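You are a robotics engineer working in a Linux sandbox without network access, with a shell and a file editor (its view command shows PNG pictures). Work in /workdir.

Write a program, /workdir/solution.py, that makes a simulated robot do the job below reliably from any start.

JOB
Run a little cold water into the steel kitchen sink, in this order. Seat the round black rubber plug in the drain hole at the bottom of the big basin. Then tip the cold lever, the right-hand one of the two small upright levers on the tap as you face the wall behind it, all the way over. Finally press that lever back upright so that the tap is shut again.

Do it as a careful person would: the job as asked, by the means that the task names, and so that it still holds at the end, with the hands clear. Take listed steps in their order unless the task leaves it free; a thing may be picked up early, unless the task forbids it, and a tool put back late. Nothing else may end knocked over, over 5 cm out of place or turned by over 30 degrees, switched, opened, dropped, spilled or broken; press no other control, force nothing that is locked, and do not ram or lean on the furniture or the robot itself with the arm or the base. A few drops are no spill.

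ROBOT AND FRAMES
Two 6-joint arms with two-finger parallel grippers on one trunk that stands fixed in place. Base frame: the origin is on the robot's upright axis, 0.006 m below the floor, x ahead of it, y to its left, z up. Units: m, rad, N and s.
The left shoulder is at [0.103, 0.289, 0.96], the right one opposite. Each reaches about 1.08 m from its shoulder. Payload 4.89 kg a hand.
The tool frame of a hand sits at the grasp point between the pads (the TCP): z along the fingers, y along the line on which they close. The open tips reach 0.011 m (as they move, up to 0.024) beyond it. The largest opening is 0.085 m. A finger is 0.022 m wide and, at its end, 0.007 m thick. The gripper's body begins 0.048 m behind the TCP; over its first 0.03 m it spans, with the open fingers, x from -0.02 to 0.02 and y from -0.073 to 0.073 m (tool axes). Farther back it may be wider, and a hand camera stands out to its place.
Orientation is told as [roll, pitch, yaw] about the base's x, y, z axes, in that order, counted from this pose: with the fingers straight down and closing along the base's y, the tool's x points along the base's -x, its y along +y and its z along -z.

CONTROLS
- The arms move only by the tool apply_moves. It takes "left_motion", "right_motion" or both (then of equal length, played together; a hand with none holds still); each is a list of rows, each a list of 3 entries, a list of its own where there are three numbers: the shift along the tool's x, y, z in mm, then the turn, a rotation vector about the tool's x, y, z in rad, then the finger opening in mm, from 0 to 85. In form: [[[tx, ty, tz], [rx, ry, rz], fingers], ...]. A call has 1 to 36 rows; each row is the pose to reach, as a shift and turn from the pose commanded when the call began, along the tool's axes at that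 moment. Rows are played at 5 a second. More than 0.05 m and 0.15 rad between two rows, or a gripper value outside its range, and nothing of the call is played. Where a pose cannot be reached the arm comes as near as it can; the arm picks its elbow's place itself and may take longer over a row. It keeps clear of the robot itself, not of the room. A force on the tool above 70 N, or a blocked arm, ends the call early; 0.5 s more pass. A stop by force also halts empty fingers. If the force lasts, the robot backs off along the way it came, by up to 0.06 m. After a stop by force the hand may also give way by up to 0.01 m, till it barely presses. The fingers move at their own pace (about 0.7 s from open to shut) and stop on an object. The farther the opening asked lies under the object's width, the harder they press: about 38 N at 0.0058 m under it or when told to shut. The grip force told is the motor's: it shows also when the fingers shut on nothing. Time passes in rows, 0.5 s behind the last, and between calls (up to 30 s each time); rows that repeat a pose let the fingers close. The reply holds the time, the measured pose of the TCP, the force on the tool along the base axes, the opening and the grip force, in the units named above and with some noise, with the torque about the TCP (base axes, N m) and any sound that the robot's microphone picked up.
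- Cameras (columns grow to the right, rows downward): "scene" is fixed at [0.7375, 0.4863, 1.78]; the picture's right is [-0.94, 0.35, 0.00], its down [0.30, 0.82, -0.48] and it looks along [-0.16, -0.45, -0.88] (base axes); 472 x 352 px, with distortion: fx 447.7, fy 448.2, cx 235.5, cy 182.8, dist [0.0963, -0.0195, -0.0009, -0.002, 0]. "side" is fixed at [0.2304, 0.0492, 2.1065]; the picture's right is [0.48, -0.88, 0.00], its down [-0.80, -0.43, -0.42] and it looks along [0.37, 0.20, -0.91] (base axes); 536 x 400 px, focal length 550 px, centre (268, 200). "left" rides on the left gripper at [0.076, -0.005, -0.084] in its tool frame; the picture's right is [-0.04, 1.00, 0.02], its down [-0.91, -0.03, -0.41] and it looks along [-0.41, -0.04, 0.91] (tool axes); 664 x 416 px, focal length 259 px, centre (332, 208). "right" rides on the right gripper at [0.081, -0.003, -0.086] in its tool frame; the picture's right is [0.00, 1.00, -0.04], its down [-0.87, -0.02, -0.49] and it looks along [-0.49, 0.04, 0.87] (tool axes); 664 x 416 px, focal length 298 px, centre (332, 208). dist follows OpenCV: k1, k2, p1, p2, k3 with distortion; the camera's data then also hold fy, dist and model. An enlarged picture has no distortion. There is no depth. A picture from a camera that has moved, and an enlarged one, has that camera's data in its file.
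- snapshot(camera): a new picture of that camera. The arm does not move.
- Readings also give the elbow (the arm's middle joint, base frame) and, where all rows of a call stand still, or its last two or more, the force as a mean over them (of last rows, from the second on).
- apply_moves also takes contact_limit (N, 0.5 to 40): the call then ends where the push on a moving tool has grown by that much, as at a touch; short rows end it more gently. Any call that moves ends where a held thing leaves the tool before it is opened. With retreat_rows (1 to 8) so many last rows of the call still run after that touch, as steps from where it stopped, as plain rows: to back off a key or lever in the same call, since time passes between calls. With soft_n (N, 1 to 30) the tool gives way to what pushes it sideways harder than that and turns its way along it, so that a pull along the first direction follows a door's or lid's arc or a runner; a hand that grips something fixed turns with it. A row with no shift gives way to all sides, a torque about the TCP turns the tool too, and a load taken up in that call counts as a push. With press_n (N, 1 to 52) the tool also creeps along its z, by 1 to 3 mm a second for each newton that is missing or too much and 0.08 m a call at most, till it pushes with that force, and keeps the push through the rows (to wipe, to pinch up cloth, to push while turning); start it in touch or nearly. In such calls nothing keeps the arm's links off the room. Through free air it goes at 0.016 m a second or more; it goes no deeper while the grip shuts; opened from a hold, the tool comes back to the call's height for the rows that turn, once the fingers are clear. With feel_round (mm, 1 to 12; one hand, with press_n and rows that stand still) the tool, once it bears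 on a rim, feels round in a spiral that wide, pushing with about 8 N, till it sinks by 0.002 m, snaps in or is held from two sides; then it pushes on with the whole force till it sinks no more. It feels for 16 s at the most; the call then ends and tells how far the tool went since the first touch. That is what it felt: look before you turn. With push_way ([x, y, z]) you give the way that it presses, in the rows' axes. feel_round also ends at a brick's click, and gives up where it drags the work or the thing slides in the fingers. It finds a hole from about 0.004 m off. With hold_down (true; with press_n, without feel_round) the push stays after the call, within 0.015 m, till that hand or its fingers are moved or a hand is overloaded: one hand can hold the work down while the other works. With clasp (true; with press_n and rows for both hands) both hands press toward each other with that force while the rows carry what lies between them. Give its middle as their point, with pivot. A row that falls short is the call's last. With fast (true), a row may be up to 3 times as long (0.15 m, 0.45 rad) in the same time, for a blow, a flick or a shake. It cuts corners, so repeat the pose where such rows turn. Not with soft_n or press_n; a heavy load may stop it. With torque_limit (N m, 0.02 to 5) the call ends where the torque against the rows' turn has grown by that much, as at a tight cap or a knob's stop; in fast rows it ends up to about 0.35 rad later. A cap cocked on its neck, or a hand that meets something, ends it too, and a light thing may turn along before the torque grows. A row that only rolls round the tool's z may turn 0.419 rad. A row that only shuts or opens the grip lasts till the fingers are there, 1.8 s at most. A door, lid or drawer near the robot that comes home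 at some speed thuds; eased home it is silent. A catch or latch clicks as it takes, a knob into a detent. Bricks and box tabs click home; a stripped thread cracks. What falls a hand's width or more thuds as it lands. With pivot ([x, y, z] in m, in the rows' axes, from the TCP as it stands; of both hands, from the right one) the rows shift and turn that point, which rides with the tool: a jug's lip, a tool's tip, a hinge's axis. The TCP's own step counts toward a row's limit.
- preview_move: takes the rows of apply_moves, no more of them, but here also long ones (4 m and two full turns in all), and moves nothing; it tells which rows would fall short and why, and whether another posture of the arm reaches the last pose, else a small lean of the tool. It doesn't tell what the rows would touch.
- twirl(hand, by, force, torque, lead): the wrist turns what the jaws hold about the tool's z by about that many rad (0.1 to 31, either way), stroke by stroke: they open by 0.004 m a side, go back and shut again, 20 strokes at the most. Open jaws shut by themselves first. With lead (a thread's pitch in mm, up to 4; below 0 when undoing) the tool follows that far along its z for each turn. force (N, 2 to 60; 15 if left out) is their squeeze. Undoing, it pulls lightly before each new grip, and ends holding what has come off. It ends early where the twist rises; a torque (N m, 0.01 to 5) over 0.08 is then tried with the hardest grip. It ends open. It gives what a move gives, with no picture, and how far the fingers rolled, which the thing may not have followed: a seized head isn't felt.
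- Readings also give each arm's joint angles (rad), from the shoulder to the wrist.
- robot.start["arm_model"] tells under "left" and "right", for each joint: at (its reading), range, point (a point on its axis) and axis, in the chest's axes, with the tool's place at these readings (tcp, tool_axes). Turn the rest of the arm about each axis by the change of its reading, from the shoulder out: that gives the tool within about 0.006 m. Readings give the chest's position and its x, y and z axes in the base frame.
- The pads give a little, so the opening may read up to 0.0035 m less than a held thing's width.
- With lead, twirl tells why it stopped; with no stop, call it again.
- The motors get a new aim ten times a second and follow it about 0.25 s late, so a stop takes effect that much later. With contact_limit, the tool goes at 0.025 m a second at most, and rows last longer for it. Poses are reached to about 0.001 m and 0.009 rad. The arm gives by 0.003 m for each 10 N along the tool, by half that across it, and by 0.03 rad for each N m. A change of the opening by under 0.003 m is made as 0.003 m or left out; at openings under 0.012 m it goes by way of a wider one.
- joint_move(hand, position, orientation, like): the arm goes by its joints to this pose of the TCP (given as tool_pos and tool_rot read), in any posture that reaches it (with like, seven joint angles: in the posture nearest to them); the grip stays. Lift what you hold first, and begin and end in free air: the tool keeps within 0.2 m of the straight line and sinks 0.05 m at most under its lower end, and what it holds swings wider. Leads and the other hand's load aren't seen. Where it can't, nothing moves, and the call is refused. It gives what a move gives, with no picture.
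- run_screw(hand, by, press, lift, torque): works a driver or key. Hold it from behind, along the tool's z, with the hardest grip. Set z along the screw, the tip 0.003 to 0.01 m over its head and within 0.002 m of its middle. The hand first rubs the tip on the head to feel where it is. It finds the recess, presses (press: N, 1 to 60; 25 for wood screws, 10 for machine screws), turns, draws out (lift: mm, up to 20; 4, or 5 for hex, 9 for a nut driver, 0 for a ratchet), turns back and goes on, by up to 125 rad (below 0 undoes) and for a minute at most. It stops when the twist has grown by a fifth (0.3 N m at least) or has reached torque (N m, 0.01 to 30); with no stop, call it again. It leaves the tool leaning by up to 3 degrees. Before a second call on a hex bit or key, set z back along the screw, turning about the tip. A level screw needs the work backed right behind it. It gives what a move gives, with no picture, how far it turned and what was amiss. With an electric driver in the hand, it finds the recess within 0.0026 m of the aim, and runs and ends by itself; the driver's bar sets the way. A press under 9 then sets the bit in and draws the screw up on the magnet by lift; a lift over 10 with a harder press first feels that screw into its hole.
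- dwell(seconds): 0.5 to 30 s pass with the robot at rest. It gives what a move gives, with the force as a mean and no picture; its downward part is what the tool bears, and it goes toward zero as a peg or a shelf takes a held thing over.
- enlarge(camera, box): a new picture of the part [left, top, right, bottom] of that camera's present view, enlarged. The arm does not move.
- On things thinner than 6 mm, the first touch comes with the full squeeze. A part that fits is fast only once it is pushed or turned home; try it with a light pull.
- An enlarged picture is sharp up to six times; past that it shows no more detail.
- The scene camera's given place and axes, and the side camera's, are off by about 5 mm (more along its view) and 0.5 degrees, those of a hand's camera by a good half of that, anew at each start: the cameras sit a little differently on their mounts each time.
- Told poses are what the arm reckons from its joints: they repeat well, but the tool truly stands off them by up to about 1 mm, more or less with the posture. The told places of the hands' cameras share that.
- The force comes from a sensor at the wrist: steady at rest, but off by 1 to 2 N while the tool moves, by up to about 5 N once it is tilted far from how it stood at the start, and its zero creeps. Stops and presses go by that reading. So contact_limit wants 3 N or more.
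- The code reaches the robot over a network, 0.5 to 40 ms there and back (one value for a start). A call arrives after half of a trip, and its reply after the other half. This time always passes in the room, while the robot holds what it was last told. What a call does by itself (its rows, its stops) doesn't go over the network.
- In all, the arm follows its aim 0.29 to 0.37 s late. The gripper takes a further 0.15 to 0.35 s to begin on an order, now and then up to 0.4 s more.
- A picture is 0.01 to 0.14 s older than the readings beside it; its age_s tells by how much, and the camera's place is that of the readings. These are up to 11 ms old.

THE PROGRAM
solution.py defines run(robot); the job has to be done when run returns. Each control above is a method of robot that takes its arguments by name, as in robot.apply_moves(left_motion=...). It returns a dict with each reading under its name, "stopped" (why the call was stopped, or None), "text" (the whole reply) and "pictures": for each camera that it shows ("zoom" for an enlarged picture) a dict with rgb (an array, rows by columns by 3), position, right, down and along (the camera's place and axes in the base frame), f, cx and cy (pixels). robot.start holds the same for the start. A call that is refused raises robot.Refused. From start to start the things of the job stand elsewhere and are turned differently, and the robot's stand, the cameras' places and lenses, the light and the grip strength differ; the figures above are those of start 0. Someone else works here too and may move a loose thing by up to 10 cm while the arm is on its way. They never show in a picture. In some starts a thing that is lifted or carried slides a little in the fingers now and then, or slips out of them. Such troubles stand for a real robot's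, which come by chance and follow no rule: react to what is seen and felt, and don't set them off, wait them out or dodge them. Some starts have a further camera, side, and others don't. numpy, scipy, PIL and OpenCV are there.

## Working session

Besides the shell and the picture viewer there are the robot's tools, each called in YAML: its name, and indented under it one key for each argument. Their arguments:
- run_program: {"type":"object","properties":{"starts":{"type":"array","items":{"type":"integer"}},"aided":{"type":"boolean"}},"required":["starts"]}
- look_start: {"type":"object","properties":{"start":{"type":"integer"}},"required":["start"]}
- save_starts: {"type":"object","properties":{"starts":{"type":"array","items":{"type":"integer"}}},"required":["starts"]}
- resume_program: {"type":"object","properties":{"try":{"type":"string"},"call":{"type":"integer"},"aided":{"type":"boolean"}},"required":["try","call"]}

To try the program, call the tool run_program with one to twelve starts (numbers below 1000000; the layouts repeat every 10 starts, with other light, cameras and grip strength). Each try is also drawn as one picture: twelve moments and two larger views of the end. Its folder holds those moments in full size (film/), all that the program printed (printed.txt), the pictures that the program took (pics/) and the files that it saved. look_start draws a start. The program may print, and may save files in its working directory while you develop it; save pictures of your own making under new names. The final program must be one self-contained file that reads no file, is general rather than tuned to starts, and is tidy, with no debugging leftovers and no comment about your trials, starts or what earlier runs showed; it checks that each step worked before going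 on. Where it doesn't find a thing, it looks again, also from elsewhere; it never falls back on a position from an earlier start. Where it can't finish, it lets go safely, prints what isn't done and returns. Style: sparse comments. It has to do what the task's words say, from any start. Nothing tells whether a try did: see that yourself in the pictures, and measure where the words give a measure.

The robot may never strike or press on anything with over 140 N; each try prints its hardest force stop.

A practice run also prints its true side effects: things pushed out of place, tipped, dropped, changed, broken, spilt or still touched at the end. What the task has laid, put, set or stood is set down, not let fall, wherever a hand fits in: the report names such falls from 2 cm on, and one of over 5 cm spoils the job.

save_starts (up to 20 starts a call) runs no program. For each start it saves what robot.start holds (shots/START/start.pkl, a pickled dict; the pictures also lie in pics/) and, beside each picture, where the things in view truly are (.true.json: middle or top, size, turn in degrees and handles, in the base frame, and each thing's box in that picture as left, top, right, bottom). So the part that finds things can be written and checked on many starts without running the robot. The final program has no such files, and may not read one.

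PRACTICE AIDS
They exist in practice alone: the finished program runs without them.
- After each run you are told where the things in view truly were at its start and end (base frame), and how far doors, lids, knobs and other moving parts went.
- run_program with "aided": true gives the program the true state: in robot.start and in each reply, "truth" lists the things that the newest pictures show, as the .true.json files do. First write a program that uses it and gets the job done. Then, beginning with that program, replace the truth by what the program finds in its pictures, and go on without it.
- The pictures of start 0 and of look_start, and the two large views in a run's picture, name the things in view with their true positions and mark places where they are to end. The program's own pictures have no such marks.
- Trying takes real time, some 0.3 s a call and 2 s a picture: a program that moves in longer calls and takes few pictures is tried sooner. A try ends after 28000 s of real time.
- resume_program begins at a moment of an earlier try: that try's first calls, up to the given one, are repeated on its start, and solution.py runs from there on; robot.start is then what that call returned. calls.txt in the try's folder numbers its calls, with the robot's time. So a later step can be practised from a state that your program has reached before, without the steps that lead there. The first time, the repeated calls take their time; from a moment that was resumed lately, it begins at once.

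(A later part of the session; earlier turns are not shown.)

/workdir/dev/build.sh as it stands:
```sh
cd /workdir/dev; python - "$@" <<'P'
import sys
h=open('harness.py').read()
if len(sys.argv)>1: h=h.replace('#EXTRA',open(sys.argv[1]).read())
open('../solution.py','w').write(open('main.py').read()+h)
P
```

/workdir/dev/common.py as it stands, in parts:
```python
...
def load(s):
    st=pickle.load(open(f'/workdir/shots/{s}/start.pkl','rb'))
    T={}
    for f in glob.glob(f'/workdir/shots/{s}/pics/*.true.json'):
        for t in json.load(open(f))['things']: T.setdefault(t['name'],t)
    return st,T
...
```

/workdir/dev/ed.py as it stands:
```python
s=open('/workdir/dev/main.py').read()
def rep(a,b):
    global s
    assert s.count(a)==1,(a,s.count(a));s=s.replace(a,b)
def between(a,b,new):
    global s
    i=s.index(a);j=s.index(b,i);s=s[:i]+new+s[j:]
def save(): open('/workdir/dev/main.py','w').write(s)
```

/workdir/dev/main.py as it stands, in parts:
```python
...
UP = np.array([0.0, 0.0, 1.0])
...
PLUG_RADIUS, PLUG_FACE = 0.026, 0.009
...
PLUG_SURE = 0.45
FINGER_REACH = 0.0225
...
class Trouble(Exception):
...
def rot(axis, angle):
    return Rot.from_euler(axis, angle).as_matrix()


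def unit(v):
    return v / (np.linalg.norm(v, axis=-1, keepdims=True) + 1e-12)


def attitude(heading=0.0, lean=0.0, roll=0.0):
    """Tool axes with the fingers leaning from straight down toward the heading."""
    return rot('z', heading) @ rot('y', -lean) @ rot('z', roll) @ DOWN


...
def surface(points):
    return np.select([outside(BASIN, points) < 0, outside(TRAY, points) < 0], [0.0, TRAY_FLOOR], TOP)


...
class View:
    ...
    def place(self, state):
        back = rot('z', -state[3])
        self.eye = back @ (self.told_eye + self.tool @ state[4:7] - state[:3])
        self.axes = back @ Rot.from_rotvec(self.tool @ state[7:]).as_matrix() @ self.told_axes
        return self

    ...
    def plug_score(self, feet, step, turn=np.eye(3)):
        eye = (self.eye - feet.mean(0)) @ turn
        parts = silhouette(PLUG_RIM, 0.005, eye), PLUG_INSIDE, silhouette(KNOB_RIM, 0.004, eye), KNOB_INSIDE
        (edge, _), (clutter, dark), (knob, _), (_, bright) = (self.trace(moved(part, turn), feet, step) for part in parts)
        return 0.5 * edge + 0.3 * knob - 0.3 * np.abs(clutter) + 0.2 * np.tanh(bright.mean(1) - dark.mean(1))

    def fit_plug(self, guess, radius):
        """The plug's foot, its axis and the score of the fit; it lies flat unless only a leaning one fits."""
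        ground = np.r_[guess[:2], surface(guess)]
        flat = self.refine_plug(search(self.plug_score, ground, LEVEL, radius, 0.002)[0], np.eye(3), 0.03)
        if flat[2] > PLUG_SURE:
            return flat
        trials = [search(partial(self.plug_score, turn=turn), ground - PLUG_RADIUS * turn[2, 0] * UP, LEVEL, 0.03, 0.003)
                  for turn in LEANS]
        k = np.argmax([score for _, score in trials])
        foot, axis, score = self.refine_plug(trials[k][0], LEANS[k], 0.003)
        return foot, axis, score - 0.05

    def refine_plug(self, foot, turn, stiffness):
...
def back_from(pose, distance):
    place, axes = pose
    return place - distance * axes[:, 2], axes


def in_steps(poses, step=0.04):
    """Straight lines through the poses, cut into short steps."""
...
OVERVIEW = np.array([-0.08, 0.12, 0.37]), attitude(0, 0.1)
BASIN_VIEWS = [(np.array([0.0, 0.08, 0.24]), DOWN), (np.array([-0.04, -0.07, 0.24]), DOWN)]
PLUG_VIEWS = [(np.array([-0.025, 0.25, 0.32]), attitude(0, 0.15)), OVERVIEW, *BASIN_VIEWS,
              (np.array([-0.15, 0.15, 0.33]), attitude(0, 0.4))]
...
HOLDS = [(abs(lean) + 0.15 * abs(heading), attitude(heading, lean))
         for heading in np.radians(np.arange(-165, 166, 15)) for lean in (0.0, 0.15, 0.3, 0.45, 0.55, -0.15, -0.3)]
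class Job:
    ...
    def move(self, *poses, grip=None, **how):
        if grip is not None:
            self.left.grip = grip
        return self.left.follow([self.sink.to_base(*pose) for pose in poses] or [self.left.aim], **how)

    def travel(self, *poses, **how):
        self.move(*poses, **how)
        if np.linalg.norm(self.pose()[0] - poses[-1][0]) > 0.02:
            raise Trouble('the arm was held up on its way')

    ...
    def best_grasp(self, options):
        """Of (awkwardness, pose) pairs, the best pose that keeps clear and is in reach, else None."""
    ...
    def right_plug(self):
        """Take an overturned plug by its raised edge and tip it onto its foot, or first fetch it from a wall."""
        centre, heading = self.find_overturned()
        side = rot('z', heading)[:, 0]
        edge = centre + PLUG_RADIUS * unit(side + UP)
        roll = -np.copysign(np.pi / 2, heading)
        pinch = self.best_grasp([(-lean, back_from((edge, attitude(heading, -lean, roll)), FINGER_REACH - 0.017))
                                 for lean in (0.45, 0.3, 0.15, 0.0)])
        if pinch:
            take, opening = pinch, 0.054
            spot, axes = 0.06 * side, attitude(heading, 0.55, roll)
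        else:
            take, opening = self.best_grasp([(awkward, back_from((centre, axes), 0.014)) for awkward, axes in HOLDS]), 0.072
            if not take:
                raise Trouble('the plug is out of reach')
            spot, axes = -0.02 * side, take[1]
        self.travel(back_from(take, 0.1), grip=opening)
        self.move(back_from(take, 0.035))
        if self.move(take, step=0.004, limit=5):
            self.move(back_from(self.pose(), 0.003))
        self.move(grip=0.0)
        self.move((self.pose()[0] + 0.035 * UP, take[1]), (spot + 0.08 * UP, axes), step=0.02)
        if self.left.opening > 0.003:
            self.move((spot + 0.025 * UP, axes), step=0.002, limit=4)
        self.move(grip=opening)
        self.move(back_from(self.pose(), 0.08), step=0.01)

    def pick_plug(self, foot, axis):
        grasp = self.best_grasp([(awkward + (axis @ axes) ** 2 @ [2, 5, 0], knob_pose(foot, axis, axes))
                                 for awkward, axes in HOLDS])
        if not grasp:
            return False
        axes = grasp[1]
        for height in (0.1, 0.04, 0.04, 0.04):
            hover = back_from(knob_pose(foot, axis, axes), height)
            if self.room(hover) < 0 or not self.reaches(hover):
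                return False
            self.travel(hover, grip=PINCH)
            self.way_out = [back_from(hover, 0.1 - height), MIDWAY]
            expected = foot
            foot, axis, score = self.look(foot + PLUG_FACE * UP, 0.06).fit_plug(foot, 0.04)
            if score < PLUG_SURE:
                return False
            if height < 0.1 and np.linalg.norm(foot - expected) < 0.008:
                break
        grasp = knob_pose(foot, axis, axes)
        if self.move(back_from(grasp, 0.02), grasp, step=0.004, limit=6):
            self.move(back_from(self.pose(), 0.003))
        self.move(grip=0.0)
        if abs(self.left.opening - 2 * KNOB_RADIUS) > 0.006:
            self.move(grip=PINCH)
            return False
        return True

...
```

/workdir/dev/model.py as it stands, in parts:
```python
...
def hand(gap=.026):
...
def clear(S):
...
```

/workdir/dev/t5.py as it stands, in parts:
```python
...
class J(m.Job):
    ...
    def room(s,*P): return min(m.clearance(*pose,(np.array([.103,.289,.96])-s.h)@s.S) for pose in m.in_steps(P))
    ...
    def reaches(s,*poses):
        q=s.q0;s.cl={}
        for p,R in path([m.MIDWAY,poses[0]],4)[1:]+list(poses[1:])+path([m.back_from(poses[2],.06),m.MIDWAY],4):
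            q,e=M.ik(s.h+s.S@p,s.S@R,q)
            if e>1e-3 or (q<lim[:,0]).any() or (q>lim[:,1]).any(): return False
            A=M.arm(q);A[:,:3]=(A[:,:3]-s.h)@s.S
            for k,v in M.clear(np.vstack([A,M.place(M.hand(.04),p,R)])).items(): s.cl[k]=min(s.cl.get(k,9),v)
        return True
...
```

```bash
cd /workdir/dev && python - <<'P'
from ed import *
rep("""        return 0.5 * edge + 0.3 * knob - 0.3 * np.abs(clutter) + 0.2 * np.tanh(bright.mean(1) - dark.mean(1))
""","""        shine = np.tanh(bright.mean(1) - dark.mean(1))
        return 0.5 * np.minimum(edge, knob + 0.3) + 0.3 * knob - 0.3 * np.abs(clutter) + 0.2 * shine
""")
rep("""        return foot, axis, score - 0.05
""","""        downhill = PLUG_RADIUS * unit(axis * [1, 1, 0])
        propped = surface(foot - 1.2 * downhill) > surface(foot + downhill)
        return (foot, axis, score - 0.05) if propped else flat
""")
save()
P
time python d8.py; grep PLUG ../runs/019_start79/log.txt;  grep PLUG ../runs/013_start2/log.txt
python - <<'P'
import pickle,cv2,numpy as np
ims=[]
for d,i in(('017_start35',15),('019_start79',7),('013_start2',10),('015_start30',9),('018_start36',82),('014_start35',19)):
    k=pickle.load(open(f'/workdir/runs/{d}/keep.pkl','rb'))[i]
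    ims.append(cv2.resize((255*(k['pic']['rgb'][::-1,::-1,::-1]/255.)**.7).astype(np.uint8),None,fx=.65,fy=.65))
cv2.imwrite('/workdir/dev/s.png',np.vstack([np.hstack(ims[:3]),np.hstack(ims[3:])]))
P
```

```text
true upright 175
019_start79 7 find_plug True 0 0.15 2 38.7 [-0.04  0.27  0.13] 0.6
013_start2 10 pick_plug True 0 0.19 3 43.7 [-0.07  0.24  0.14] 0.6
015_start30 9 pick_plug True 0 0.19 1 49.5 [-0.09  0.24  0.13] 0.5
017_start35 15 pick_plug True 0 0.41 4 1.6 [ 0.01 -0.1  -0.  ] 0.6
014_start35 7 find_plug True 0 0.46 2 2.2 [0.09 0.25 0.14] 0.2
015_start35 10 find_plug True 0 0.46 2 1.6 [0.09 0.25 0.14] 0.2
leaning
018_start36 96 find_plug True 42 0.52 43 2.3 [0.01 0.14 0.02] 0.5
018_start36 102 find_plug True 42 0.53 43 1.8 [0.01 0.14 0.02] 0.5
018_start36 104 find_plug True 42 0.64 43 1.8 [0.01 0.14 0.02] 0.6
018_start36 107 find_overturned True 42 0.55 42 1.9 [0.01 0.14 0.02] 0.5
018_start36 108 find_overturned True 42 0.63 44 1.0 [0.01 0.14 0.02] 0.6
overturned 58
017_start44 103 find_plug True 135 0.34 1 23.3 [ 0.   -0.01 -0.  ] 0.6
018_start36 30 find_plug True 180 0.29 6 23.9 [ 0.02  0.11 -0.  ] 0.5
018_start36 84 find_overturned True 135 0.25 3 14.7 [ 0.   -0.01  0.  ] 0.6
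018_start65 34 find_plug True 162 0.24 4 26.0 [ 0.03 -0.01  0.  ] 0.5
018_start36 54 find_overturned True 180 0.23 1 18.1 [-0.02 -0.   -0.  ] 0.5
018_start36 79 find_plug True 135 0.23 1 14.4 [ 0.   -0.01 -0.  ] 0.6
018_start36 85 find_overturned True 135 0.23 4 15.1 [ 0.   -0.01 -0.  ] 0.6
017_start44 18 find_plug True 135 0.22 0 17.7 [0.01 0.06 0.  ] 0.5
018_start51 44 find_overturned True 135 0.22 1 16.1 [ 0.02  0.06 -0.  ] 0.6
018_start51 63 find_plug True 135 0.22 2 16.1 [ 0.02  0.09 -0.  ] 0.6
false 148
013_start2 9 pick_plug False 0 0.67 3 22.2 [-0.06  0.25  0.13] 0.1
014_start30 28 find_plug False 135 0.44 3 464.9 [0.21 0.2  0.15] 0.5
018_start65 39 find_plug False 162 0.35 2 324.6 [0.11 0.27 0.13] 0.5
018_start36 48 find_plug False 180 0.34 2 335.7 [0.1  0.27 0.14] 0.5
018_start36 63 find_plug False 180 0.34 2 337.6 [0.1  0.27 0.13] 0.5
018_start36 75 find_plug False 135 0.34 1 332.4 [0.1  0.27 0.13] 0.5
018_start36 101 find_plug False 42 0.34 2 214.9 [0.1  0.27 0.13] 0.5
014_start30 19 find_plug False 135 0.33 45 422.4 [0.05 0.22 0.17] 0.6
014_start30 20 find_plug False 135 0.33 46 422.4 [0.05 0.22 0.17] 0.5
014_start35 15 find_plug False 135 0.33 3 340.4 [0.1  0.26 0.13] 0.6
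PLUG 7 [-0.0808  0.2634  0.1388] [0.09 0.02 1.  ] 0.52 knoberr [0.1 0.9 4.3] tilt 0
PLUG 8 [-0.0786  0.2632  0.1314] [ 0.05 -0.02  1.  ] 0.73 knoberr [ 1.5 -0.3 -3.1] tilt 0
PLUG 9 [-0.0768  0.2631  0.1305] [ 0.04 -0.02  1.  ] 0.69 knoberr [ 3.1 -0.4 -3.9] tilt 0
PLUG 7 [-0.0697  0.2574  0.1291] [0.07 0.1  0.99] 0.67 knoberr [ 4.6  4.1 -4.4] tilt 0
PLUG 8 [-0.0711  0.2567  0.1284] [-0.01 -0.06  1.  ] 0.63 knoberr [ 1.1  0.1 -5. ] tilt 0
PLUG 9 [-0.0549  0.2526  0.131 ] [ 0.07 -0.03  1.  ] 0.65 knoberr [-20.6   6.   -2.4] tilt 0
PLUG 10 [-0.0323  0.2482  0.1317] [ 0.06 -0.04  1.  ] 0.63 knoberr [ 1.2 -0.8 -1.7] tilt 0
PLUG 11 [-0.0325  0.2484  0.1329] [ 0.06 -0.04  1.  ] 0.72 knoberr [ 1.  -0.7 -0.4] tilt 0
PLUG 12 [-0.0026 -0.0001  0.0009] [0.12 0.   0.99] 0.77 knoberr [ 0.3 -0.2  2.4] tilt 0
PLUG 17 [ 0.0008 -0.0003 -0.0069] [ 0.09 -0.05  0.99] 0.82 knoberr [ 2.8 -2.  -5.4] tilt 0
real	1m26.004s
user	2m28.542s
sys	0m3.864s
```

View /workdir/dev/s.png

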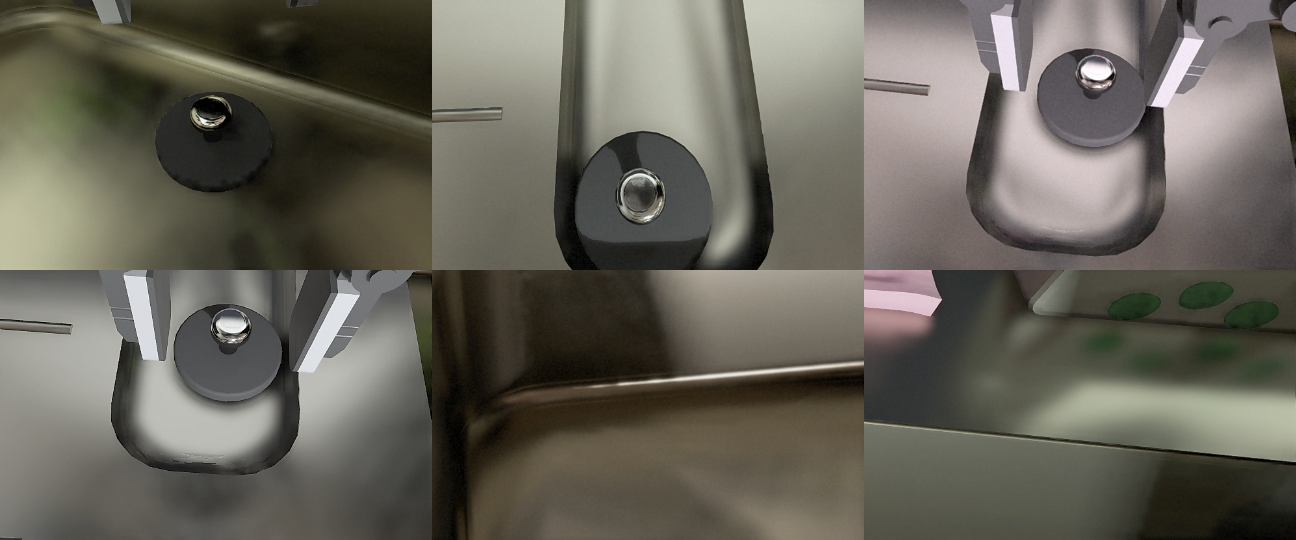

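```bash
cd /workdir/dev && python - <<'P'
from ed import *
rep("(np.array([-0.025, 0.25, 0.32]), attitude(0, 0.15))","(np.array([-0.04, 0.25, 0.32]), attitude(0, 0.08))")
rep("""            if score < PLUG_SURE:
                return False
            if height""","""            if score < 0.8 * PLUG_SURE:
                return False
            if height""")
rep("""            spot, axes = 0.06 * side, attitude(heading, 0.55, roll)""","""            spot, axes = np.array([-0.02, np.copysign(0.06, heading), 0]), attitude(-roll, 0.55, roll)""")
save()
P
cat > t7.py <<'P'
from t5 import *
for st in M.STANDS:
    j=J(st);o=[]
    for sg in(1,-1):
        R=m.attitude(sg*np.pi/2,.55,-sg*np.pi/2);p=np.array([-.02,sg*.06,.025])
        P=[(p+.055*m.UP,R),(p,R),m.back_from((p,R),.02)]
        o+=[round(j.room(*P,m.back_from(P[1],.08),m.MIDWAY),3),j.reaches(*P),min(j.cl.items(),key=lambda x:x[1])]
    v=m.PLUG_VIEWS[0];o+=[j.reaches(v,v,v),min(j.cl.items(),key=lambda x:x[1])]
    print(st,*o)
R=np.load('starts.npy');worst=[]
for r in R:
    j=J((r[1],r[2],M.YAW[int(r[0])%10]));q=M.ik(r[3:6],m.DOWN)[0];cl=9;ok=True;dm=9
    for p,A in m.in_steps([(r[6:9],j.S.T@m.DOWN),(np.array([-.1,max(r[7],.12),.37]),m.OVERVIEW[1]),m.OVERVIEW],.08):
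        q,e=M.ik(j.h+j.S@p,j.S@A,q);ok&=e<1e-3
        B=M.arm(q);B[:,:3]=(B[:,:3]-j.h)@j.S;cl=min(cl,*M.clear(np.vstack([B,M.place(M.hand(.085),p,A)])).values())
    worst.append((cl,int(r[0]),ok))
print(sorted(worst)[:5],[w for w in worst if not w[2]])
P
python t7.py
```

```text
(0.64, -0.06, 5) 0.02 True ('counter', 0.018) -0.007 True ('counter', 0.007) True ('tap', 0.134)
(0.68, 0.1, 5) 0.02 True ('counter', 0.018) 0.007 True ('counter', 0.018) True ('tap', 0.134)
(0.75, -0.14, 5) 0.02 False ('counter', 0.065) -0.008 True ('counter', 0.005) True ('tap', 0.134)
(0.58, -0.04, -7) 0.02 True ('counter', 0.018) 0.003 True ('counter', 0.017) True ('tap', 0.134)
(0.66, -0.2, -7) 0.02 False ('counter', 0.018) -0.005 True ('counter', 0.01) True ('tap', 0.134)
(0.64, -0.21, -4) 0.02 False ('counter', 0.018) -0.008 True ('counter', 0.006) True ('tap', 0.134)
(0.74, 0.48, -4) 0.01 True ('counter', 0.018) 0.051 True ('counter', 0.018) True ('tap', 0.134)
(0.62, 0.61, 0) -0.008 True ('counter', 0.01) 0.051 True ('counter', 0.018) True ('tap', 0.134)
(0.77, 0.46, 0) 0.02 True ('counter', 0.018) 0.046 True ('counter', 0.018) True ('tap', 0.134)
(0.59, 0.81, 7) -0.022 True ('shelf', -0.005) 0.051 True ('counter', 0.018) True ('tap', 0.134)
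(0.75, -0.13, 7) 0.02 False ('counter', 0.065) -0.009 True ('counter', 0.004) True ('tap', 0.134)
(0.8, 0.28, 7) 0.02 True ('counter', 0.018) 0.023 True ('counter', 0.018) True ('tap', 0.134)
(0.86, 0.28, -2) 0.02 True ('counter', 0.018) 0.032 True ('counter', 0.018) True ('tap', 0.134)
(0.75, -0.134, -7) 0.02 False ('counter', 0.018) 0.003 True ('counter', 0.016) True ('tap', 0.134)
(0.58, 0.41, -3) 0.02 True ('counter', 0.018) 0.051 True ('counter', 0.018) True ('tap', 0.134)
[(0.081, 46, np.True_), (0.101, 89, np.True_), (0.101, 139, np.True_), (0.119, 36, np.True_), (0.119, 60, np.True_)] []
```

```bash
cd /workdir/dev && python - <<'P'
from ed import *
between("        pinch = self.best_grasp(","        self.travel(back_from(take, 0.1), grip=opening)",'''        take = self.best_grasp([(-lean, back_from((edge, attitude(heading, -lean, roll)), FINGER_REACH - 0.017))
                                for lean in (0.45, 0.3, 0.15, 0.0)])
        tipped = [(abs(h - heading), (rot('z', h) @ [0.06, 0, 0.025], attitude(h, 0.55, roll)))
                  for h in np.linspace(0, -2 * roll, 9)]
        lay, opening = take and self.best_grasp([option for option in tipped if self.room(take, option[1]) > 0]), 0.054
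        if not lay:
            take = self.best_grasp([(awkward, back_from((centre, axes), 0.014)) for awkward, axes in HOLDS])
            if not take:
                raise Trouble('the plug is out of reach')
            lay, opening = (0.025 * UP - 0.02 * side, take[1]), 0.072
''')
rep("(spot + 0.08 * UP, axes), step=0.02)","(lay[0] + 0.055 * UP, lay[1]), step=0.02)")
rep("self.move((spot + 0.025 * UP, axes), step=0.002, limit=4)","self.move(lay, step=0.002, limit=4)")
save()
P
sed -i 's/l\[:90\]/l[:170]/' harness.py
grep -v "^_fs\|def find_sink\|r = _fs\|_n\[0\] > 3" x_drop.py > x_drop2.py; sh build.sh x_drop2.py; cat x_drop2.py
```

```text
_offs = [0.012, 0.006, 0.009, 0.013]
_place = Job.place_plug
def _drop(self):
    if not _offs: return _place(self)
    p, R = self.pose(); h = 0.034 + TOP + 0.015
    self.move((np.r_[p[:2] * (1 if p[2] > .1 else .7), h], R), (np.array([0.01, 0.159 - _offs.pop(0), h]), R))
    self.move(grip=PINCH)
    self.way_out = [MIDWAY]
    return False
Job.place_plug = _drop
```

run_program:
  starts: [36,89,78,82]
  aided: true

```text
start 36: the program ran to its end; ended at 137 s after 128 calls; force stops 0; side effects: sink plug was dropped, not set down; picture: runs/020_start36/film.png
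truly, at the start (base frame, m): sink plug middle [0.768, 0.139, 0.901], turned 167.0 degrees; kitchen plug hole top [0.751, -0.126, 0.753], turned -83.0 degrees; cold tap lever middle [0.965, 0.021, 0.963], turned to 0.0 degrees (shut 0.0, open 75.0); back plate knob middle [0.444, 0.365, 0.866], turned to 0.0 degrees (shut 0.0, open 210.0); front plate knob middle [0.435, 0.443, 0.867], turned to 0.0 degrees (shut 0.0, open 210.0)
truly, at the end (base frame, m): sink plug middle [0.751, -0.127, 0.766], turned -159.0 degrees; kitchen plug hole top [0.751, -0.126, 0.753], turned -83.0 degrees; cold tap lever middle [0.965, 0.021, 0.963], turned to -0.0 degrees (shut 0.0, open 75.0); kitchen tap spout middle [0.926, 0.006, 1.133], turned to 0.0 degrees (shut -35.0, open 20.0); hot tap lever middle [0.957, 0.086, 0.963], turned to 0.0 degrees (shut 0.0, open 75.0); sponge middle [1.025, -0.15, 0.931]; dish cloth middle [1.036, 0.053, 0.917], its own corners [[0.954, 0.128, 0.909], [0.99, -0.042, 0.907], [1.098, -0.028, 0.924], [1.074, 0.151, 0.925]], 55% lying open; dish brush middle [1.085, -0.227, 1.035], turned -95.0 degrees
truly, parts that move: cold tap lever turns from 0 (shut) to 75 (open) degrees: 0 at the start, 0 to 75 on the way, -0 at the end; back plate knob turns from 0 (shut) to 210 (open) degrees: 0 at the start, 0 to 0 on the way, 0 at the end; front plate knob turns from 0 (shut) to 210 (open) degrees: 0 at the start, 0 to 0 on the way, 0 at the end; kitchen tap spout turns from -35 (shut) to 20 (open) degrees: 0 at the start, 0 to 0 on the way, 0 at the end; hot tap lever turns from 0 (shut) to 75 (open) degrees: 0 at the start, 0 to 0 on the way, 0 at the end; sink cupboard door turns from 0 (shut) to 105 (open) degrees: 0 at the start, 0 to 0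 on the way, 0 at the end

start 89: the program ran to its end; ended at 374 s after 406 calls; force stops 0; side effects: sink plug tipped; sink plug was dropped, not set down; picture: runs/020_start89/film.png
truly, at the start (base frame, m): sink plug middle [0.52, 0.681, 0.902], turned -81.0 degrees; kitchen plug hole top [0.585, 0.414, 0.755], turned -93.0 degrees; cold tap lever middle [0.82, 0.524, 0.965], turned to 0.0 degrees (shut 0.0, open 75.0); microwave door middle [0.562, -0.059, 1.308], turned to 0.0 degrees (shut 0.0, open 96.0); back plate knob middle [0.362, 0.948, 0.867], turned to 0.0 degrees (shut 0.0, open 210.0)
truly, at the end (base frame, m): sink plug middle [0.587, 0.406, 0.768], turned 94.0 degrees; kitchen plug hole top [0.585, 0.414, 0.755], turned -93.0 degrees; cold tap lever middle [0.82, 0.524, 0.965], turned to 0.0 degrees (shut 0.0, open 75.0); kitchen tap spout middle [0.779, 0.515, 1.135], turned to 0.0 degrees (shut -35.0, open 20.0); microwave door middle [0.562, -0.059, 1.308], turned to 0.0 degrees (shut 0.0, open 96.0); hot tap lever middle [0.823, 0.589, 0.965], turned to 0.0 degrees (shut 0.0, open 75.0); sponge middle [0.852, 0.345, 0.932]; dish brush middle [0.823, 0.235, 1.036], turned -97.0 degrees; dish cloth middle [0.896, 0.544, 0.918], its own corners [[0.827, 0.632, 0.911], [0.834, 0.457, 0.908], [0.943, 0.454, 0.926], [0.949, 0.634, 0.926]], 55% lying open
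truly, parts that move: cold tap lever turns from 0 (shut) to 75 (open) degrees: 0 at the start, 0 to 0 on the way, 0 at the end; microwave door turns from 0 (shut) to 96 (open) degrees: 0 at the start, 0 to 0 on the way, 0 at the end; back plate knob turns from 0 (shut) to 210 (open) degrees: 0 at the start, 0 to 0 on the way, 0 at the end; kitchen tap spout turns from -35 (shut) to 20 (open) degrees: 0 at the start, 0 to 0 on the way, 0 at the end; hot tap lever turns from 0 (shut) to 75 (open) degrees: 0 at the start, 0 to 0 on the way, 0 at the end; sink cupboard door turns from 0 (shut) to 105 (open) degrees: 0 at the start, 0 to 0 on the way, 0 at the end; front plate knob turns from 0 (shut) to 210 (open) degrees: 0 at the start, 0 to 0 on the way, 0 at the end
Not done: seat the plug, tip the cold lever over, shut the tap (the plug would not go into the drain).

start 78: the program ran to its end; ended at 174 s after 155 calls; force stops 0; side effects: sink plug was dropped, not set down; picture: runs/020_start78/film.png
truly, at the start (base frame, m): sink plug middle [0.785, 0.111, 0.903], turned -73.0 degrees; kitchen plug hole top [0.75, -0.134, 0.755], turned -97.0 degrees; cold tap lever middle [0.992, -0.042, 0.965], turned to 0.0 degrees (shut 0.0, open 75.0); back plate knob middle [0.569, 0.416, 0.868], turned to 0.0 degrees (shut 0.0, open 210.0); microwave door middle [0.691, -0.603, 1.308], turned to 0.0 degrees (shut 0.0, open 96.0); front plate knob middle [0.578, 0.494, 0.869], turned to 0.0 degrees (shut 0.0, open 210.0)
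truly, at the end (base frame, m): sink plug middle [0.75, -0.134, 0.768], turned -110.0 degrees; kitchen plug hole top [0.75, -0.134, 0.755], turned -97.0 degrees; cold tap lever middle [0.992, -0.042, 0.965], turned to -0.0 degrees (shut 0.0, open 75.0); kitchen tap spout middle [0.952, -0.047, 1.135], turned to 0.0 degrees (shut -35.0, open 20.0); hot tap lever middle [1.0, 0.022, 0.965], turned to 0.0 degrees (shut 0.0, open 75.0); microwave door middle [0.691, -0.603, 1.308], turned to 0.0 degrees (shut 0.0, open 96.0); sponge middle [1.011, -0.223, 0.933]; dish cloth middle [1.07, -0.028, 0.919], its own corners [[1.008, 0.065, 0.911], [1.002, -0.11, 0.909], [1.11, -0.121, 0.926], [1.13, 0.058, 0.927]], 55% lying open; dish brush middle [1.019, -0.329, 1.037], turned -98.0 degrees
truly, parts that move: cold tap lever turns from 0 (shut) to 75 (open) degrees: 0 at the start, 0 to 75 on the way, -0 at the end; back plate knob turns from 0 (shut) to 210 (open) degrees: 0 at the start, 0 to 0 on the way, 0 at the end; microwave door turns from 0 (shut) to 96 (open) degrees: 0 at the start, 0 to 0 on the way, 0 at the end; front plate knob turns from 0 (shut) to 210 (open) degrees: 0 at the start, 0 to 0 on the way, 0 at the end; kitchen tap spout turns from -35 (shut) to 20 (open) degrees: 0 at the start, 0 to 0 on the way, 0 at the end; hot tap lever turns from 0 (shut) to 75 (open) degrees: 0 at the start, 0 to 0 on the way, 0 at the end; sink cupboard door turns from 0 (shut) to 105 (open) degrees: 0 at the start, 0 to 0 on the way, 0 at the end

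start 82: the program ran to its end; ended at 274 s after 264 calls; force stops 0; side effects: sink plug was dropped, not set down; picture: runs/020_start82/film.png
truly, at the start (base frame, m): sink plug middle [0.569, 0.1, 0.896], turned -164.0 degrees; kitchen plug hole top [0.615, -0.161, 0.749], turned -96.0 degrees; cold tap lever middle [0.856, -0.064, 0.959], turned to 0.0 degrees (shut 0.0, open 75.0); back plate knob middle [0.421, 0.383, 0.862], turned to 0.0 degrees (shut 0.0, open 210.0); front plate knob middle [0.429, 0.462, 0.862], turned to 0.0 degrees (shut 0.0, open 210.0); kitchen tap spout middle [0.815, -0.071, 1.129], turned to 0.0 degrees (shut -35.0, open 20.0); dish brush middle [0.88, -0.358, 1.031], turned -71.0 degrees; hot tap lever middle [0.862, 0.001, 0.959], turned to 0.0 degrees (shut 0.0, open 75.0)
truly, at the end (base frame, m): sink plug middle [0.616, -0.163, 0.762], turned -174.0 degrees; kitchen plug hole top [0.615, -0.161, 0.749], turned -96.0 degrees; cold tap lever middle [0.856, -0.064, 0.959], turned to -0.0 degrees (shut 0.0, open 75.0); kitchen tap spout middle [0.815, -0.071, 1.129], turned to 0.0 degrees (shut -35.0, open 20.0); hot tap lever middle [0.862, 0.001, 0.959], turned to 0.0 degrees (shut 0.0, open 75.0); sponge middle [0.878, -0.245, 0.926]; dish cloth middle [0.933, -0.048, 0.913], its own corners [[0.869, 0.043, 0.905], [0.867, -0.132, 0.903], [0.975, -0.141, 0.92], [0.99, 0.039, 0.921]], 55% lying open; dish brush middle [0.88, -0.358, 1.031], turned -71.0 degrees
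truly, parts that move: cold tap lever turns from 0 (shut) to 75 (open) degrees: 0 at the start, 0 to 75 on the way, -0 at the end; back plate knob turns from 0 (shut) to 210 (open) degrees: 0 at the start, 0 to 0 on the way, 0 at the end; front plate knob turns from 0 (shut) to 210 (open) degrees: 0 at the start, 0 to 0 on the way, 0 at the end; kitchen tap spout turns from -35 (shut) to 20 (open) degrees: 0 at the start, 0 to 0 on the way, 0 at the end; hot tap lever turns from 0 (shut) to 75 (open) degrees: 0 at the start, 0 to 0 on the way, 0 at the end; sink cupboard door turns from 0 (shut) to 105 (open) degrees: 0 at the start, 0 to 0 on the way, 0 at the end
```

```bash
cd /workdir && for s in 89 82; do echo == $s; grep -E "OVER|STEP (pick|place|plug)" runs/020_start$s/log.txt | cut -c1-170; done; grep -E "OVER|STEP grasp|right_plug" runs/020_start89/log.txt | tail -22 | cut -c1-170; cd dev; python - <<'P'
import pickle,cv2,numpy as np
K=[k for k in pickle.load(open('/workdir/runs/020_start89/keep.pkl','rb')) if k['tag']=='find_overturned' and k['pic']['f']>330]
ims=[cv2.resize((255*(k['pic']['rgb'][::-1,::-1,::-1]/255.)**.7).astype(np.uint8),None,fx=.65,fy=.65) for k in K[:3]+K[-3:]]
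cv2.imwrite('/workdir/dev/s.png',np.vstack([np.hstack(ims[:3]),np.hstack(ims[3:])]))
P
```

```text
== 89
STEP pick_plug True 
OVER 28 [ 0.016  -0.004   0.0205] [ 0.0095 -0.0013  0.0212] -103 0.67 true [ 0.0098 -0.0017  0.0204] -87 135
STEP pick_plug False 
STEP pick_plug True 
OVER 55 [0.056  0.08   0.0205] [0.0579 0.0803 0.0217] 18 0.74 true [0.0591 0.0816 0.0223] 21 162
OVER 74 [-0.032   0.012   0.0205] [-0.0182 -0.0023  0.0222] -12 0.53 true [-0.0171 -0.0039  0.0222] 36 162
OVER 93 [-0.036   0.012   0.0205] [-0.0339  0.0027  0.0209] -11 0.67 true [-0.0315  0.0034  0.0204] -7 135
STEP pick_plug True 
STEP pick_plug True 
OVER 120 [0.004  0.128  0.0205] [-0.0003  0.1203  0.0201] 60 0.41 true [0.0093 0.1424 0.166 ] 3 5
OVER 139 [0.004  0.128  0.0205] [0.0002 0.1191 0.0217] 71 0.4 true [0.0093 0.1424 0.166 ] 3 5
OVER 158 [ 0.012  -0.012   0.0205] [-0.0022 -0.0088  0.021 ] -14 0.61 true [ 0.0001 -0.0092  0.0219] 0 180
== 82
STEP pick_plug True 
OVER 28 [0.     0.02   0.0205] [0.0078 0.0139 0.0168] -87 0.67 true [0.0057 0.0145 0.0197] -85 135
STEP pick_plug True 
STEP pick_plug True 
OVER 55 [-0.012  -0.076   0.0205] [-0.0096 -0.0853  0.0161] -92 0.76 true [-0.011  -0.0845  0.0197] -85 135
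OVER 74 [-0.004   0.028   0.0205] [0.0006 0.0208 0.0164] -89 0.69 true [0.0001 0.021  0.0197] -85 135
STEP pick_plug False 
STEP pick_plug True 
STEP pick_plug True 
STEP place_plug True 
STEP plug_is_seated True ((array([ 0.0007, -0.0016,  0.    ]), np.float64(0.8308500940372188)), array([ 0.001, -0.002,  0.013]))
STEP plug_is_seated True ((array([ 0.0004, -0.0007,  0.    ]), np.float64(0.8354689061286961)), array([ 0.001, -0.002,  0.013]))
  290.0 right_plug l [-0.0289 -0.0464  0.1515] F [1.1, 0.0, -0.5] 0.0716  ['hardest press of base, trunk or arm so far: 81 N', 'stops so far: 1']
OVER 139 [0.004  0.128  0.0205] [0.0002 0.1191 0.0217] 71 0.4 true [0.0093 0.1424 0.166 ] 3 5
STEP grasp None
STEP grasp (array([ 0.22,  0.38, -0.9 ]), array([-0.45, -0.78, -0.43]), np.float64(0.021))
  315.9 right_plug l [-0.025   0.0763  0.1247] F [1.4, -0.2, -0.4] 0.0724  ['hardest press of base, trunk or arm so far: 81 N', 'stops so far: 1']
  316.9 right_plug l [-0.0109  0.1006  0.066 ] F [1.3, -0.5, -0.1] 0.0724  ['hardest press of base, trunk or arm so far: 81 N', 'stops so far: 1']
  319.3 right_plug l [-0.0033  0.1137  0.0358] F [1.7, -0.2, -0.5] 0.0724  ['the left forearm leant on something, up to 13 N', 'hardest press of base, trunk or arm so far
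  321.1 right_plug l [-0.0031  0.1145  0.0365] F [-0.4, 0.1, 4.1] 0.0511  ['the left forearm leant on something, up to 34 N', 'hardest press of base, trunk or arm so far:
  323.5 right_plug l [-0.0072 -0.019   0.0783] F [1.4, 0.4, -0.5] 0.0511  ['hardest press of base, trunk or arm so far: 81 N', 'stops so far: 1']
  328.7 right_plug l [-0.0061 -0.0187  0.0364] F [1.1, 0.0, 0.2] 0.0511 stopped in row 24 (left hand): the force on the tool changed by as much as  ['hardest press of bas
  330.1 right_plug l [-0.0061 -0.0186  0.0364] F [1.2, -0.2, -0.2] 0.0724  ['hardest press of base, trunk or arm so far: 81 N', 'stops so far: 1']
  332.3 right_plug l [-0.0235 -0.049   0.108 ] F [1.7, 0.7, -0.9] 0.0724  ['hardest press of base, trunk or arm so far: 81 N', 'stops so far: 1']
OVER 158 [ 0.012  -0.012   0.0205] [-0.0022 -0.0088  0.021 ] -14 0.61 true [ 0.0001 -0.0092  0.0219] 0 180
STEP grasp (array([-0.14,  0.04, -0.99]), array([-0.25, -0.97,  0.  ]), np.float64(0.04))
STEP grasp (array([ 0.2 , -0.48, -0.85]), array([-0.92, -0.38, -0.  ]), np.float64(0.012))
  359.8 right_plug l [ 0.0312 -0.0178  0.1428] F [0.2, -0.1, 0.1] 0.0543  ['hardest press of base, trunk or arm so far: 81 N', 'stops so far: 1']
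  360.8 right_plug l [ 0.021  -0.0162  0.0788] F [0.5, 0.3, 0.1] 0.0543  ['hardest press of base, trunk or arm so far: 81 N', 'stops so far: 1']
  363.2 right_plug l [ 0.0168 -0.0129  0.0444] F [0.5, 0.4, 0.6] 0.0543  ['hardest press of base, trunk or arm so far: 81 N', 'stops so far: 1']
  364.8 right_plug l [ 0.0171 -0.0129  0.0454] F [1.2, 0.0, 1.8] 0.0  ['hardest press of base, trunk or arm so far: 81 N', 'stops so far: 1']
  367.6 right_plug l [ 0.0238 -0.0545  0.08  ] F [-0.3, 0.6, -0.8] 0.0  ['hardest press of base, trunk or arm so far: 81 N', 'stops so far: 1']
  369.2 right_plug l [ 0.0238 -0.0544  0.08  ] F [-0.3, 0.2, -0.8] 0.0543  ['hardest press of base, trunk or arm so far: 81 N', 'stops so far: 1']
  371.6 right_plug l [ 0.0081 -0.0162  0.1482] F [-0.3, 0.5, -1.2] 0.0543  ['hardest press of base, trunk or arm so far: 81 N', 'stops so far: 1']
```

View /workdir/dev/s.png

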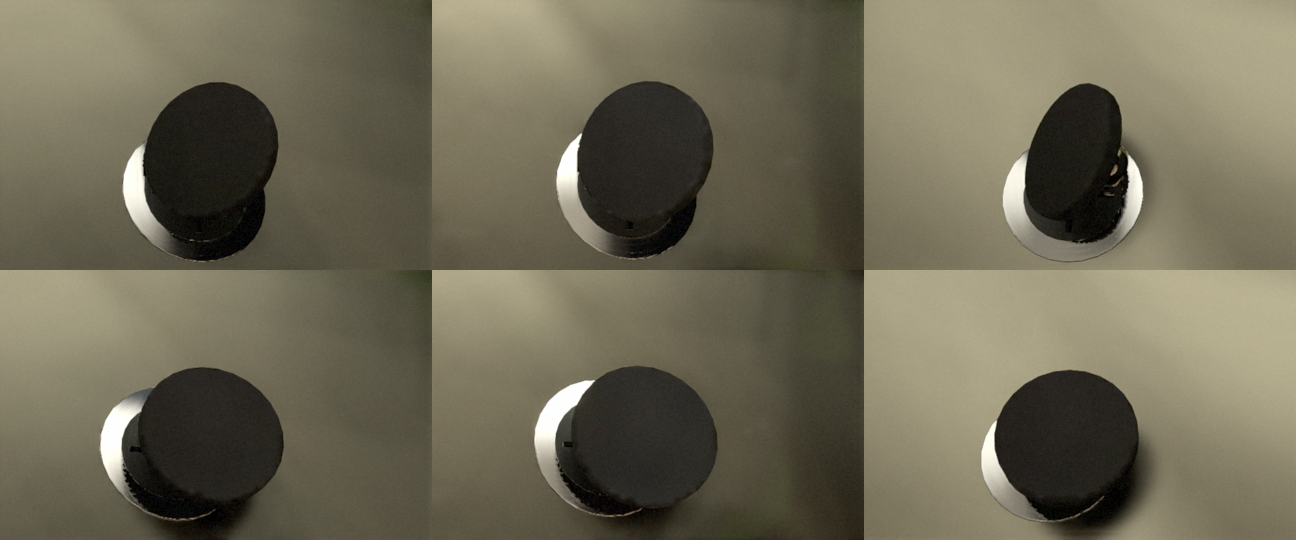

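```bash
cd /workdir && grep -c -E "leant|hardest press" runs/01[3-9]*/log.txt runs/02*/log.txt | grep -v ":0"; grep -n -B3 -A1 -E "leant|blocked" runs/020_start89/log.txt | sed "s/'hardest press of base, trunk or arm so far//" | cut -c1-260; ls runs/020_start89 runs/020_start89/film
```

```text
runs/020_start89/log.txt:41
216-STEP grasp (array([ 0.22,  0.38, -0.9 ]), array([-0.45, -0.78, -0.43]), np.float64(0.019))
217-  277.0 right_plug l [-0.025   0.0788  0.124 ] F [1.2, -0.4, -0.3] 0.0724  
218-  278.0 right_plug l [-0.0116  0.1013  0.0637] F [1.2, -0.5, -0.2] 0.0724  
219:  281.4 right_plug l [-0.0013  0.1148  0.0505] F [1.2, 0.0, -0.8] 0.0724 stopped in row 9 (left hand): the arm was blocked (forearm on something out ['the left forearm leant on something, up to 82 N', : 81 N', 'stops so far: 1']
220-  282.2 right_plug l [0.0033 0.1186 0.0572] F [0.4, -1.8, -0.7] 0.0724  [: 81 N', 'stops so far: 1']
--
246-STEP grasp (array([ 0.22,  0.38, -0.9 ]), array([-0.45, -0.78, -0.43]), np.float64(0.021))
247-  315.9 right_plug l [-0.025   0.0763  0.1247] F [1.4, -0.2, -0.4] 0.0724  [: 81 N', 'stops so far: 1']
248-  316.9 right_plug l [-0.0109  0.1006  0.066 ] F [1.3, -0.5, -0.1] 0.0724  [: 81 N', 'stops so far: 1']
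249:  319.3 right_plug l [-0.0033  0.1137  0.0358] F [1.7, -0.2, -0.5] 0.0724  ['the left forearm leant on something, up to 13 N', : 81 N', 'stops so far: 1']
250:  321.1 right_plug l [-0.0031  0.1145  0.0365] F [-0.4, 0.1, 4.1] 0.0511  ['the left forearm leant on something, up to 34 N', : 81 N', 'stops so far: 1']
251-  323.5 right_plug l [-0.0072 -0.019   0.0783] F [1.4, 0.4, -0.5] 0.0511  [: 81 N', 'stops so far: 1']
runs/020_start89:
calls.txt
film
film.png
keep.pkl
log.txt
pics
printed.txt
solution.py

runs/020_start89/film:
00_0s.png
01_25s.png
02_44s.png
03_67s.png
04_92s.png
05_114s.png
06_135s.png
07_169s.png
08_212s.png
09_265s.png
10_316s.png
11_374s.png
```

```bash
cd /workdir/dev && cat > t8.py <<'P'
from t5 import *
np.set_printoptions(suppress=True,precision=3,linewidth=190)
j=J((.585,.414,-2.55))
R=m.attitude(np.pi/3,.45)
for p in([-0.0116,0.1013,0.0637],[-0.0013,0.1148,0.0505],[-0.0033,0.1137,0.0358],[-0.0061,-0.0187,0.0364]):
    p=np.array(p);q,e=M.ik(j.h+j.S@p,j.S@R,j.q0);_,_,P,A=M.fk(q)
    B=M.arm(q);B[:,:3]=(B[:,:3]-j.h)@j.S
    print(q,e,M.clear(B),j.room((p,R)));print('  ',*[(x-j.h)@j.S for x in P]);print('  ',*[a@j.S for a in A])
print(M.AM['left'])
P
python t8.py; sed -n '205,216p;219,224p' ../runs/020_start89/log.txt | cut -c1-330
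```

```text
[-0.31   0.407  2.259  3.022  1.852  0.642] 3.9992177318880413e-13 {'tap': 0.162, 'counter': 0.045, 'shelf': 0.143, 'wall': 0.384, 'stuff': 0.275} 0.035068384161769446
   [-0.525 -0.017  0.205] [-0.477 -0.147  0.205] [-0.365  0.034  0.595] [-0.196  0.097  0.247] [-0.152 -0.022  0.247] [-0.042  0.048  0.192]
   [ 0.  0. -1.] [-0.347  0.938  0.   ] [-0.347  0.938  0.   ] [ 0.347 -0.938  0.   ] [0.879 0.325 0.348] [-0.217 -0.377  0.9  ]
[-0.33   0.46   2.23   3.051  1.845  0.622] 1.0987436754459492e-12 {'tap': 0.154, 'counter': 0.033, 'shelf': 0.151, 'wall': 0.374, 'stuff': 0.263} 0.021568384161769448
   [-0.525 -0.017  0.205] [-0.474 -0.146  0.205] [-0.347  0.045  0.586] [-0.187  0.108  0.233] [-0.141 -0.011  0.233] [-0.032  0.061  0.178]
   [ 0.  0. -1.] [-0.366  0.931  0.   ] [-0.366  0.931  0.   ] [ 0.366 -0.931  0.   ] [0.871 0.342 0.353] [-0.217 -0.377  0.9  ]
[-0.329  0.497  2.238  3.096  1.845  0.623] 1.5653801156991128e-11 {'tap': 0.162, 'counter': 0.018, 'shelf': 0.15, 'wall': 0.376, 'stuff': 0.263} 0.012219832508787193
   [-0.525 -0.017  0.205] [-0.474 -0.146  0.205] [-0.334  0.05   0.579] [-0.189  0.107  0.218] [-0.143 -0.012  0.218] [-0.034  0.06   0.164]
   [ 0.  0. -1.] [-0.365  0.931  0.   ] [-0.365  0.931 -0.   ] [ 0.365 -0.931 -0.   ] [0.871 0.342 0.353] [-0.217 -0.377  0.9  ]
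[-0.046  0.475  2.232  2.977  1.934  0.907] 9.51804037480066e-10 {'tap': 0.217, 'counter': 0.027, 'shelf': 0.052, 'wall': 0.379, 'stuff': 0.236} 0.016999456941402393
   [-0.525 -0.017  0.205] [-0.512 -0.155  0.205] [-0.331 -0.007  0.583] [-0.166  0.008  0.228] [-0.155 -0.119  0.228] [-0.037 -0.072  0.164]
   [ 0.  0. -1.] [-0.09   0.996  0.   ] [-0.09   0.996 -0.   ] [ 0.09  -0.996  0.   ] [0.96  0.087 0.268] [-0.217 -0.377  0.9  ]
{'at': [-0.3187, -0.16284, 0.0, 1.57115, 1.40796, 1.57132, -0.31992], 'range': [[-2.96706, 2.96706], [-1.65806, 1.95477], [0.0, 0.0], [0.03491, 2.86234], [-1.15192, 4.76475], [-2.96706, 2.96706], [-3.05433, 3.05433]], 'point': [[0.06, 0.42, 0.0], [0.1032, 0.2889, 0.0], [0.1032, 0.2889, 0.0], [-0.0033, 0.3918, 0.4194], [0.3641, 0.5129, 0.4828], [0.4039, 0.3923, 0.4828], [0.4988, 0.4237, 0.3828]], 'axis': [[0.0, 0.0, -1.0], [-0.3133, 0.9497, 0.0], [0.0, 0.0, 0.0], [-0.3133, 0.9497, 0.0], [0.3133, -0.9497, 0.0], [0.9497, 0.3133, -0.0004], [0.0005, -0.0005, 1.0]], 'slides': [False, False, False, False, False, False, False], 'tcp': [0.4987, 0.4238, 0.2407], 'tool_axes': [[-1.0, 0.0012, 0.0005], [0.0012, 1.0, 0.0005], [-0.0005, 0.0005, -1.0]]}
  264.9 find_plug l [0.0001 0.079  0.2402] F [0.2, 0.0, 0.1] 0.0851  
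PLUG 112 [0.1031 0.2653 0.1347] [-0.04 -0.01  1.  ] 0.25 knoberr [ 96.4 118.3 -26.8] tilt 5
PLUG 113 [-0.1054  0.1841  0.1487] [ 0.01 -0.    1.  ] 0.24 knoberr [-114.4   46.7  -12.8] tilt 5
  267.8 find_plug l [-0.0395 -0.0711  0.2397] F [0.5, -0.1, -0.2] 0.0851  
PLUG 115 [-0.1335 -0.1831  0.1493] [ 0.01 -0.02  1.  ] 0.24 knoberr [-159.2 -319.1  -12.1] tilt 5
PLUG 116 [-0.1315 -0.1646  0.1494] [0.   0.02 1.  ] 0.26 knoberr [-156.4 -299.8  -12. ] tilt 5
  271.1 find_overturned l [-0.08    0.1191  0.3707] F [0.5, -0.3, -0.2] 0.0851  
  272.6 find_overturned l [0.0002 0.0784 0.2396] F [0.5, 0.2, 0.1] 0.0851  
  274.0 find_overturned l [-0.04   -0.0688  0.2402] F [0.6, 0.5, -0.1] 0.0851  
OVER 120 [0.004  0.128  0.0205] [-0.0003  0.1203  0.0201] 60 0.41 true [0.0093 0.1424 0.166 ] 3 5
STEP grasp None
STEP grasp (array([ 0.22,  0.38, -0.9 ]), array([-0.45, -0.78, -0.43]), np.float64(0.019))
  281.4 right_plug l [-0.0013  0.1148  0.0505] F [1.2, 0.0, -0.8] 0.0724 stopped in row 9 (left hand): the arm was blocked (forearm on something out ['the left forearm leant on something, up to 82 N', 'hardest press of base, trunk or arm so far: 81 N', 'stops so far: 1']
  282.2 right_plug l [0.0033 0.1186 0.0572] F [0.4, -1.8, -0.7] 0.0724  ['hardest press of base, trunk or arm so far: 81 N', 'stops so far: 1']
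  283.8 right_plug l [0.0035 0.1187 0.0574] F [0.9, -0.1, -0.7] 0.0  ['hardest press of base, trunk or arm so far: 81 N', 'stops so far: 1']
  286.2 right_plug l [-0.0107 -0.0172  0.0796] F [1.5, 0.3, -0.3] 0.0  ['hardest press of base, trunk or arm so far: 81 N', 'stops so far: 1']
  287.8 right_plug l [-0.0106 -0.0166  0.0799] F [1.4, -0.2, 0.1] 0.0716  ['hardest press of base, trunk or arm so far: 81 N', 'stops so far: 1']
  290.0 right_plug l [-0.0289 -0.0464  0.1515] F [1.1, 0.0, -0.5] 0.0716  ['hardest press of base, trunk or arm so far: 81 N', 'stops so far: 1']
```

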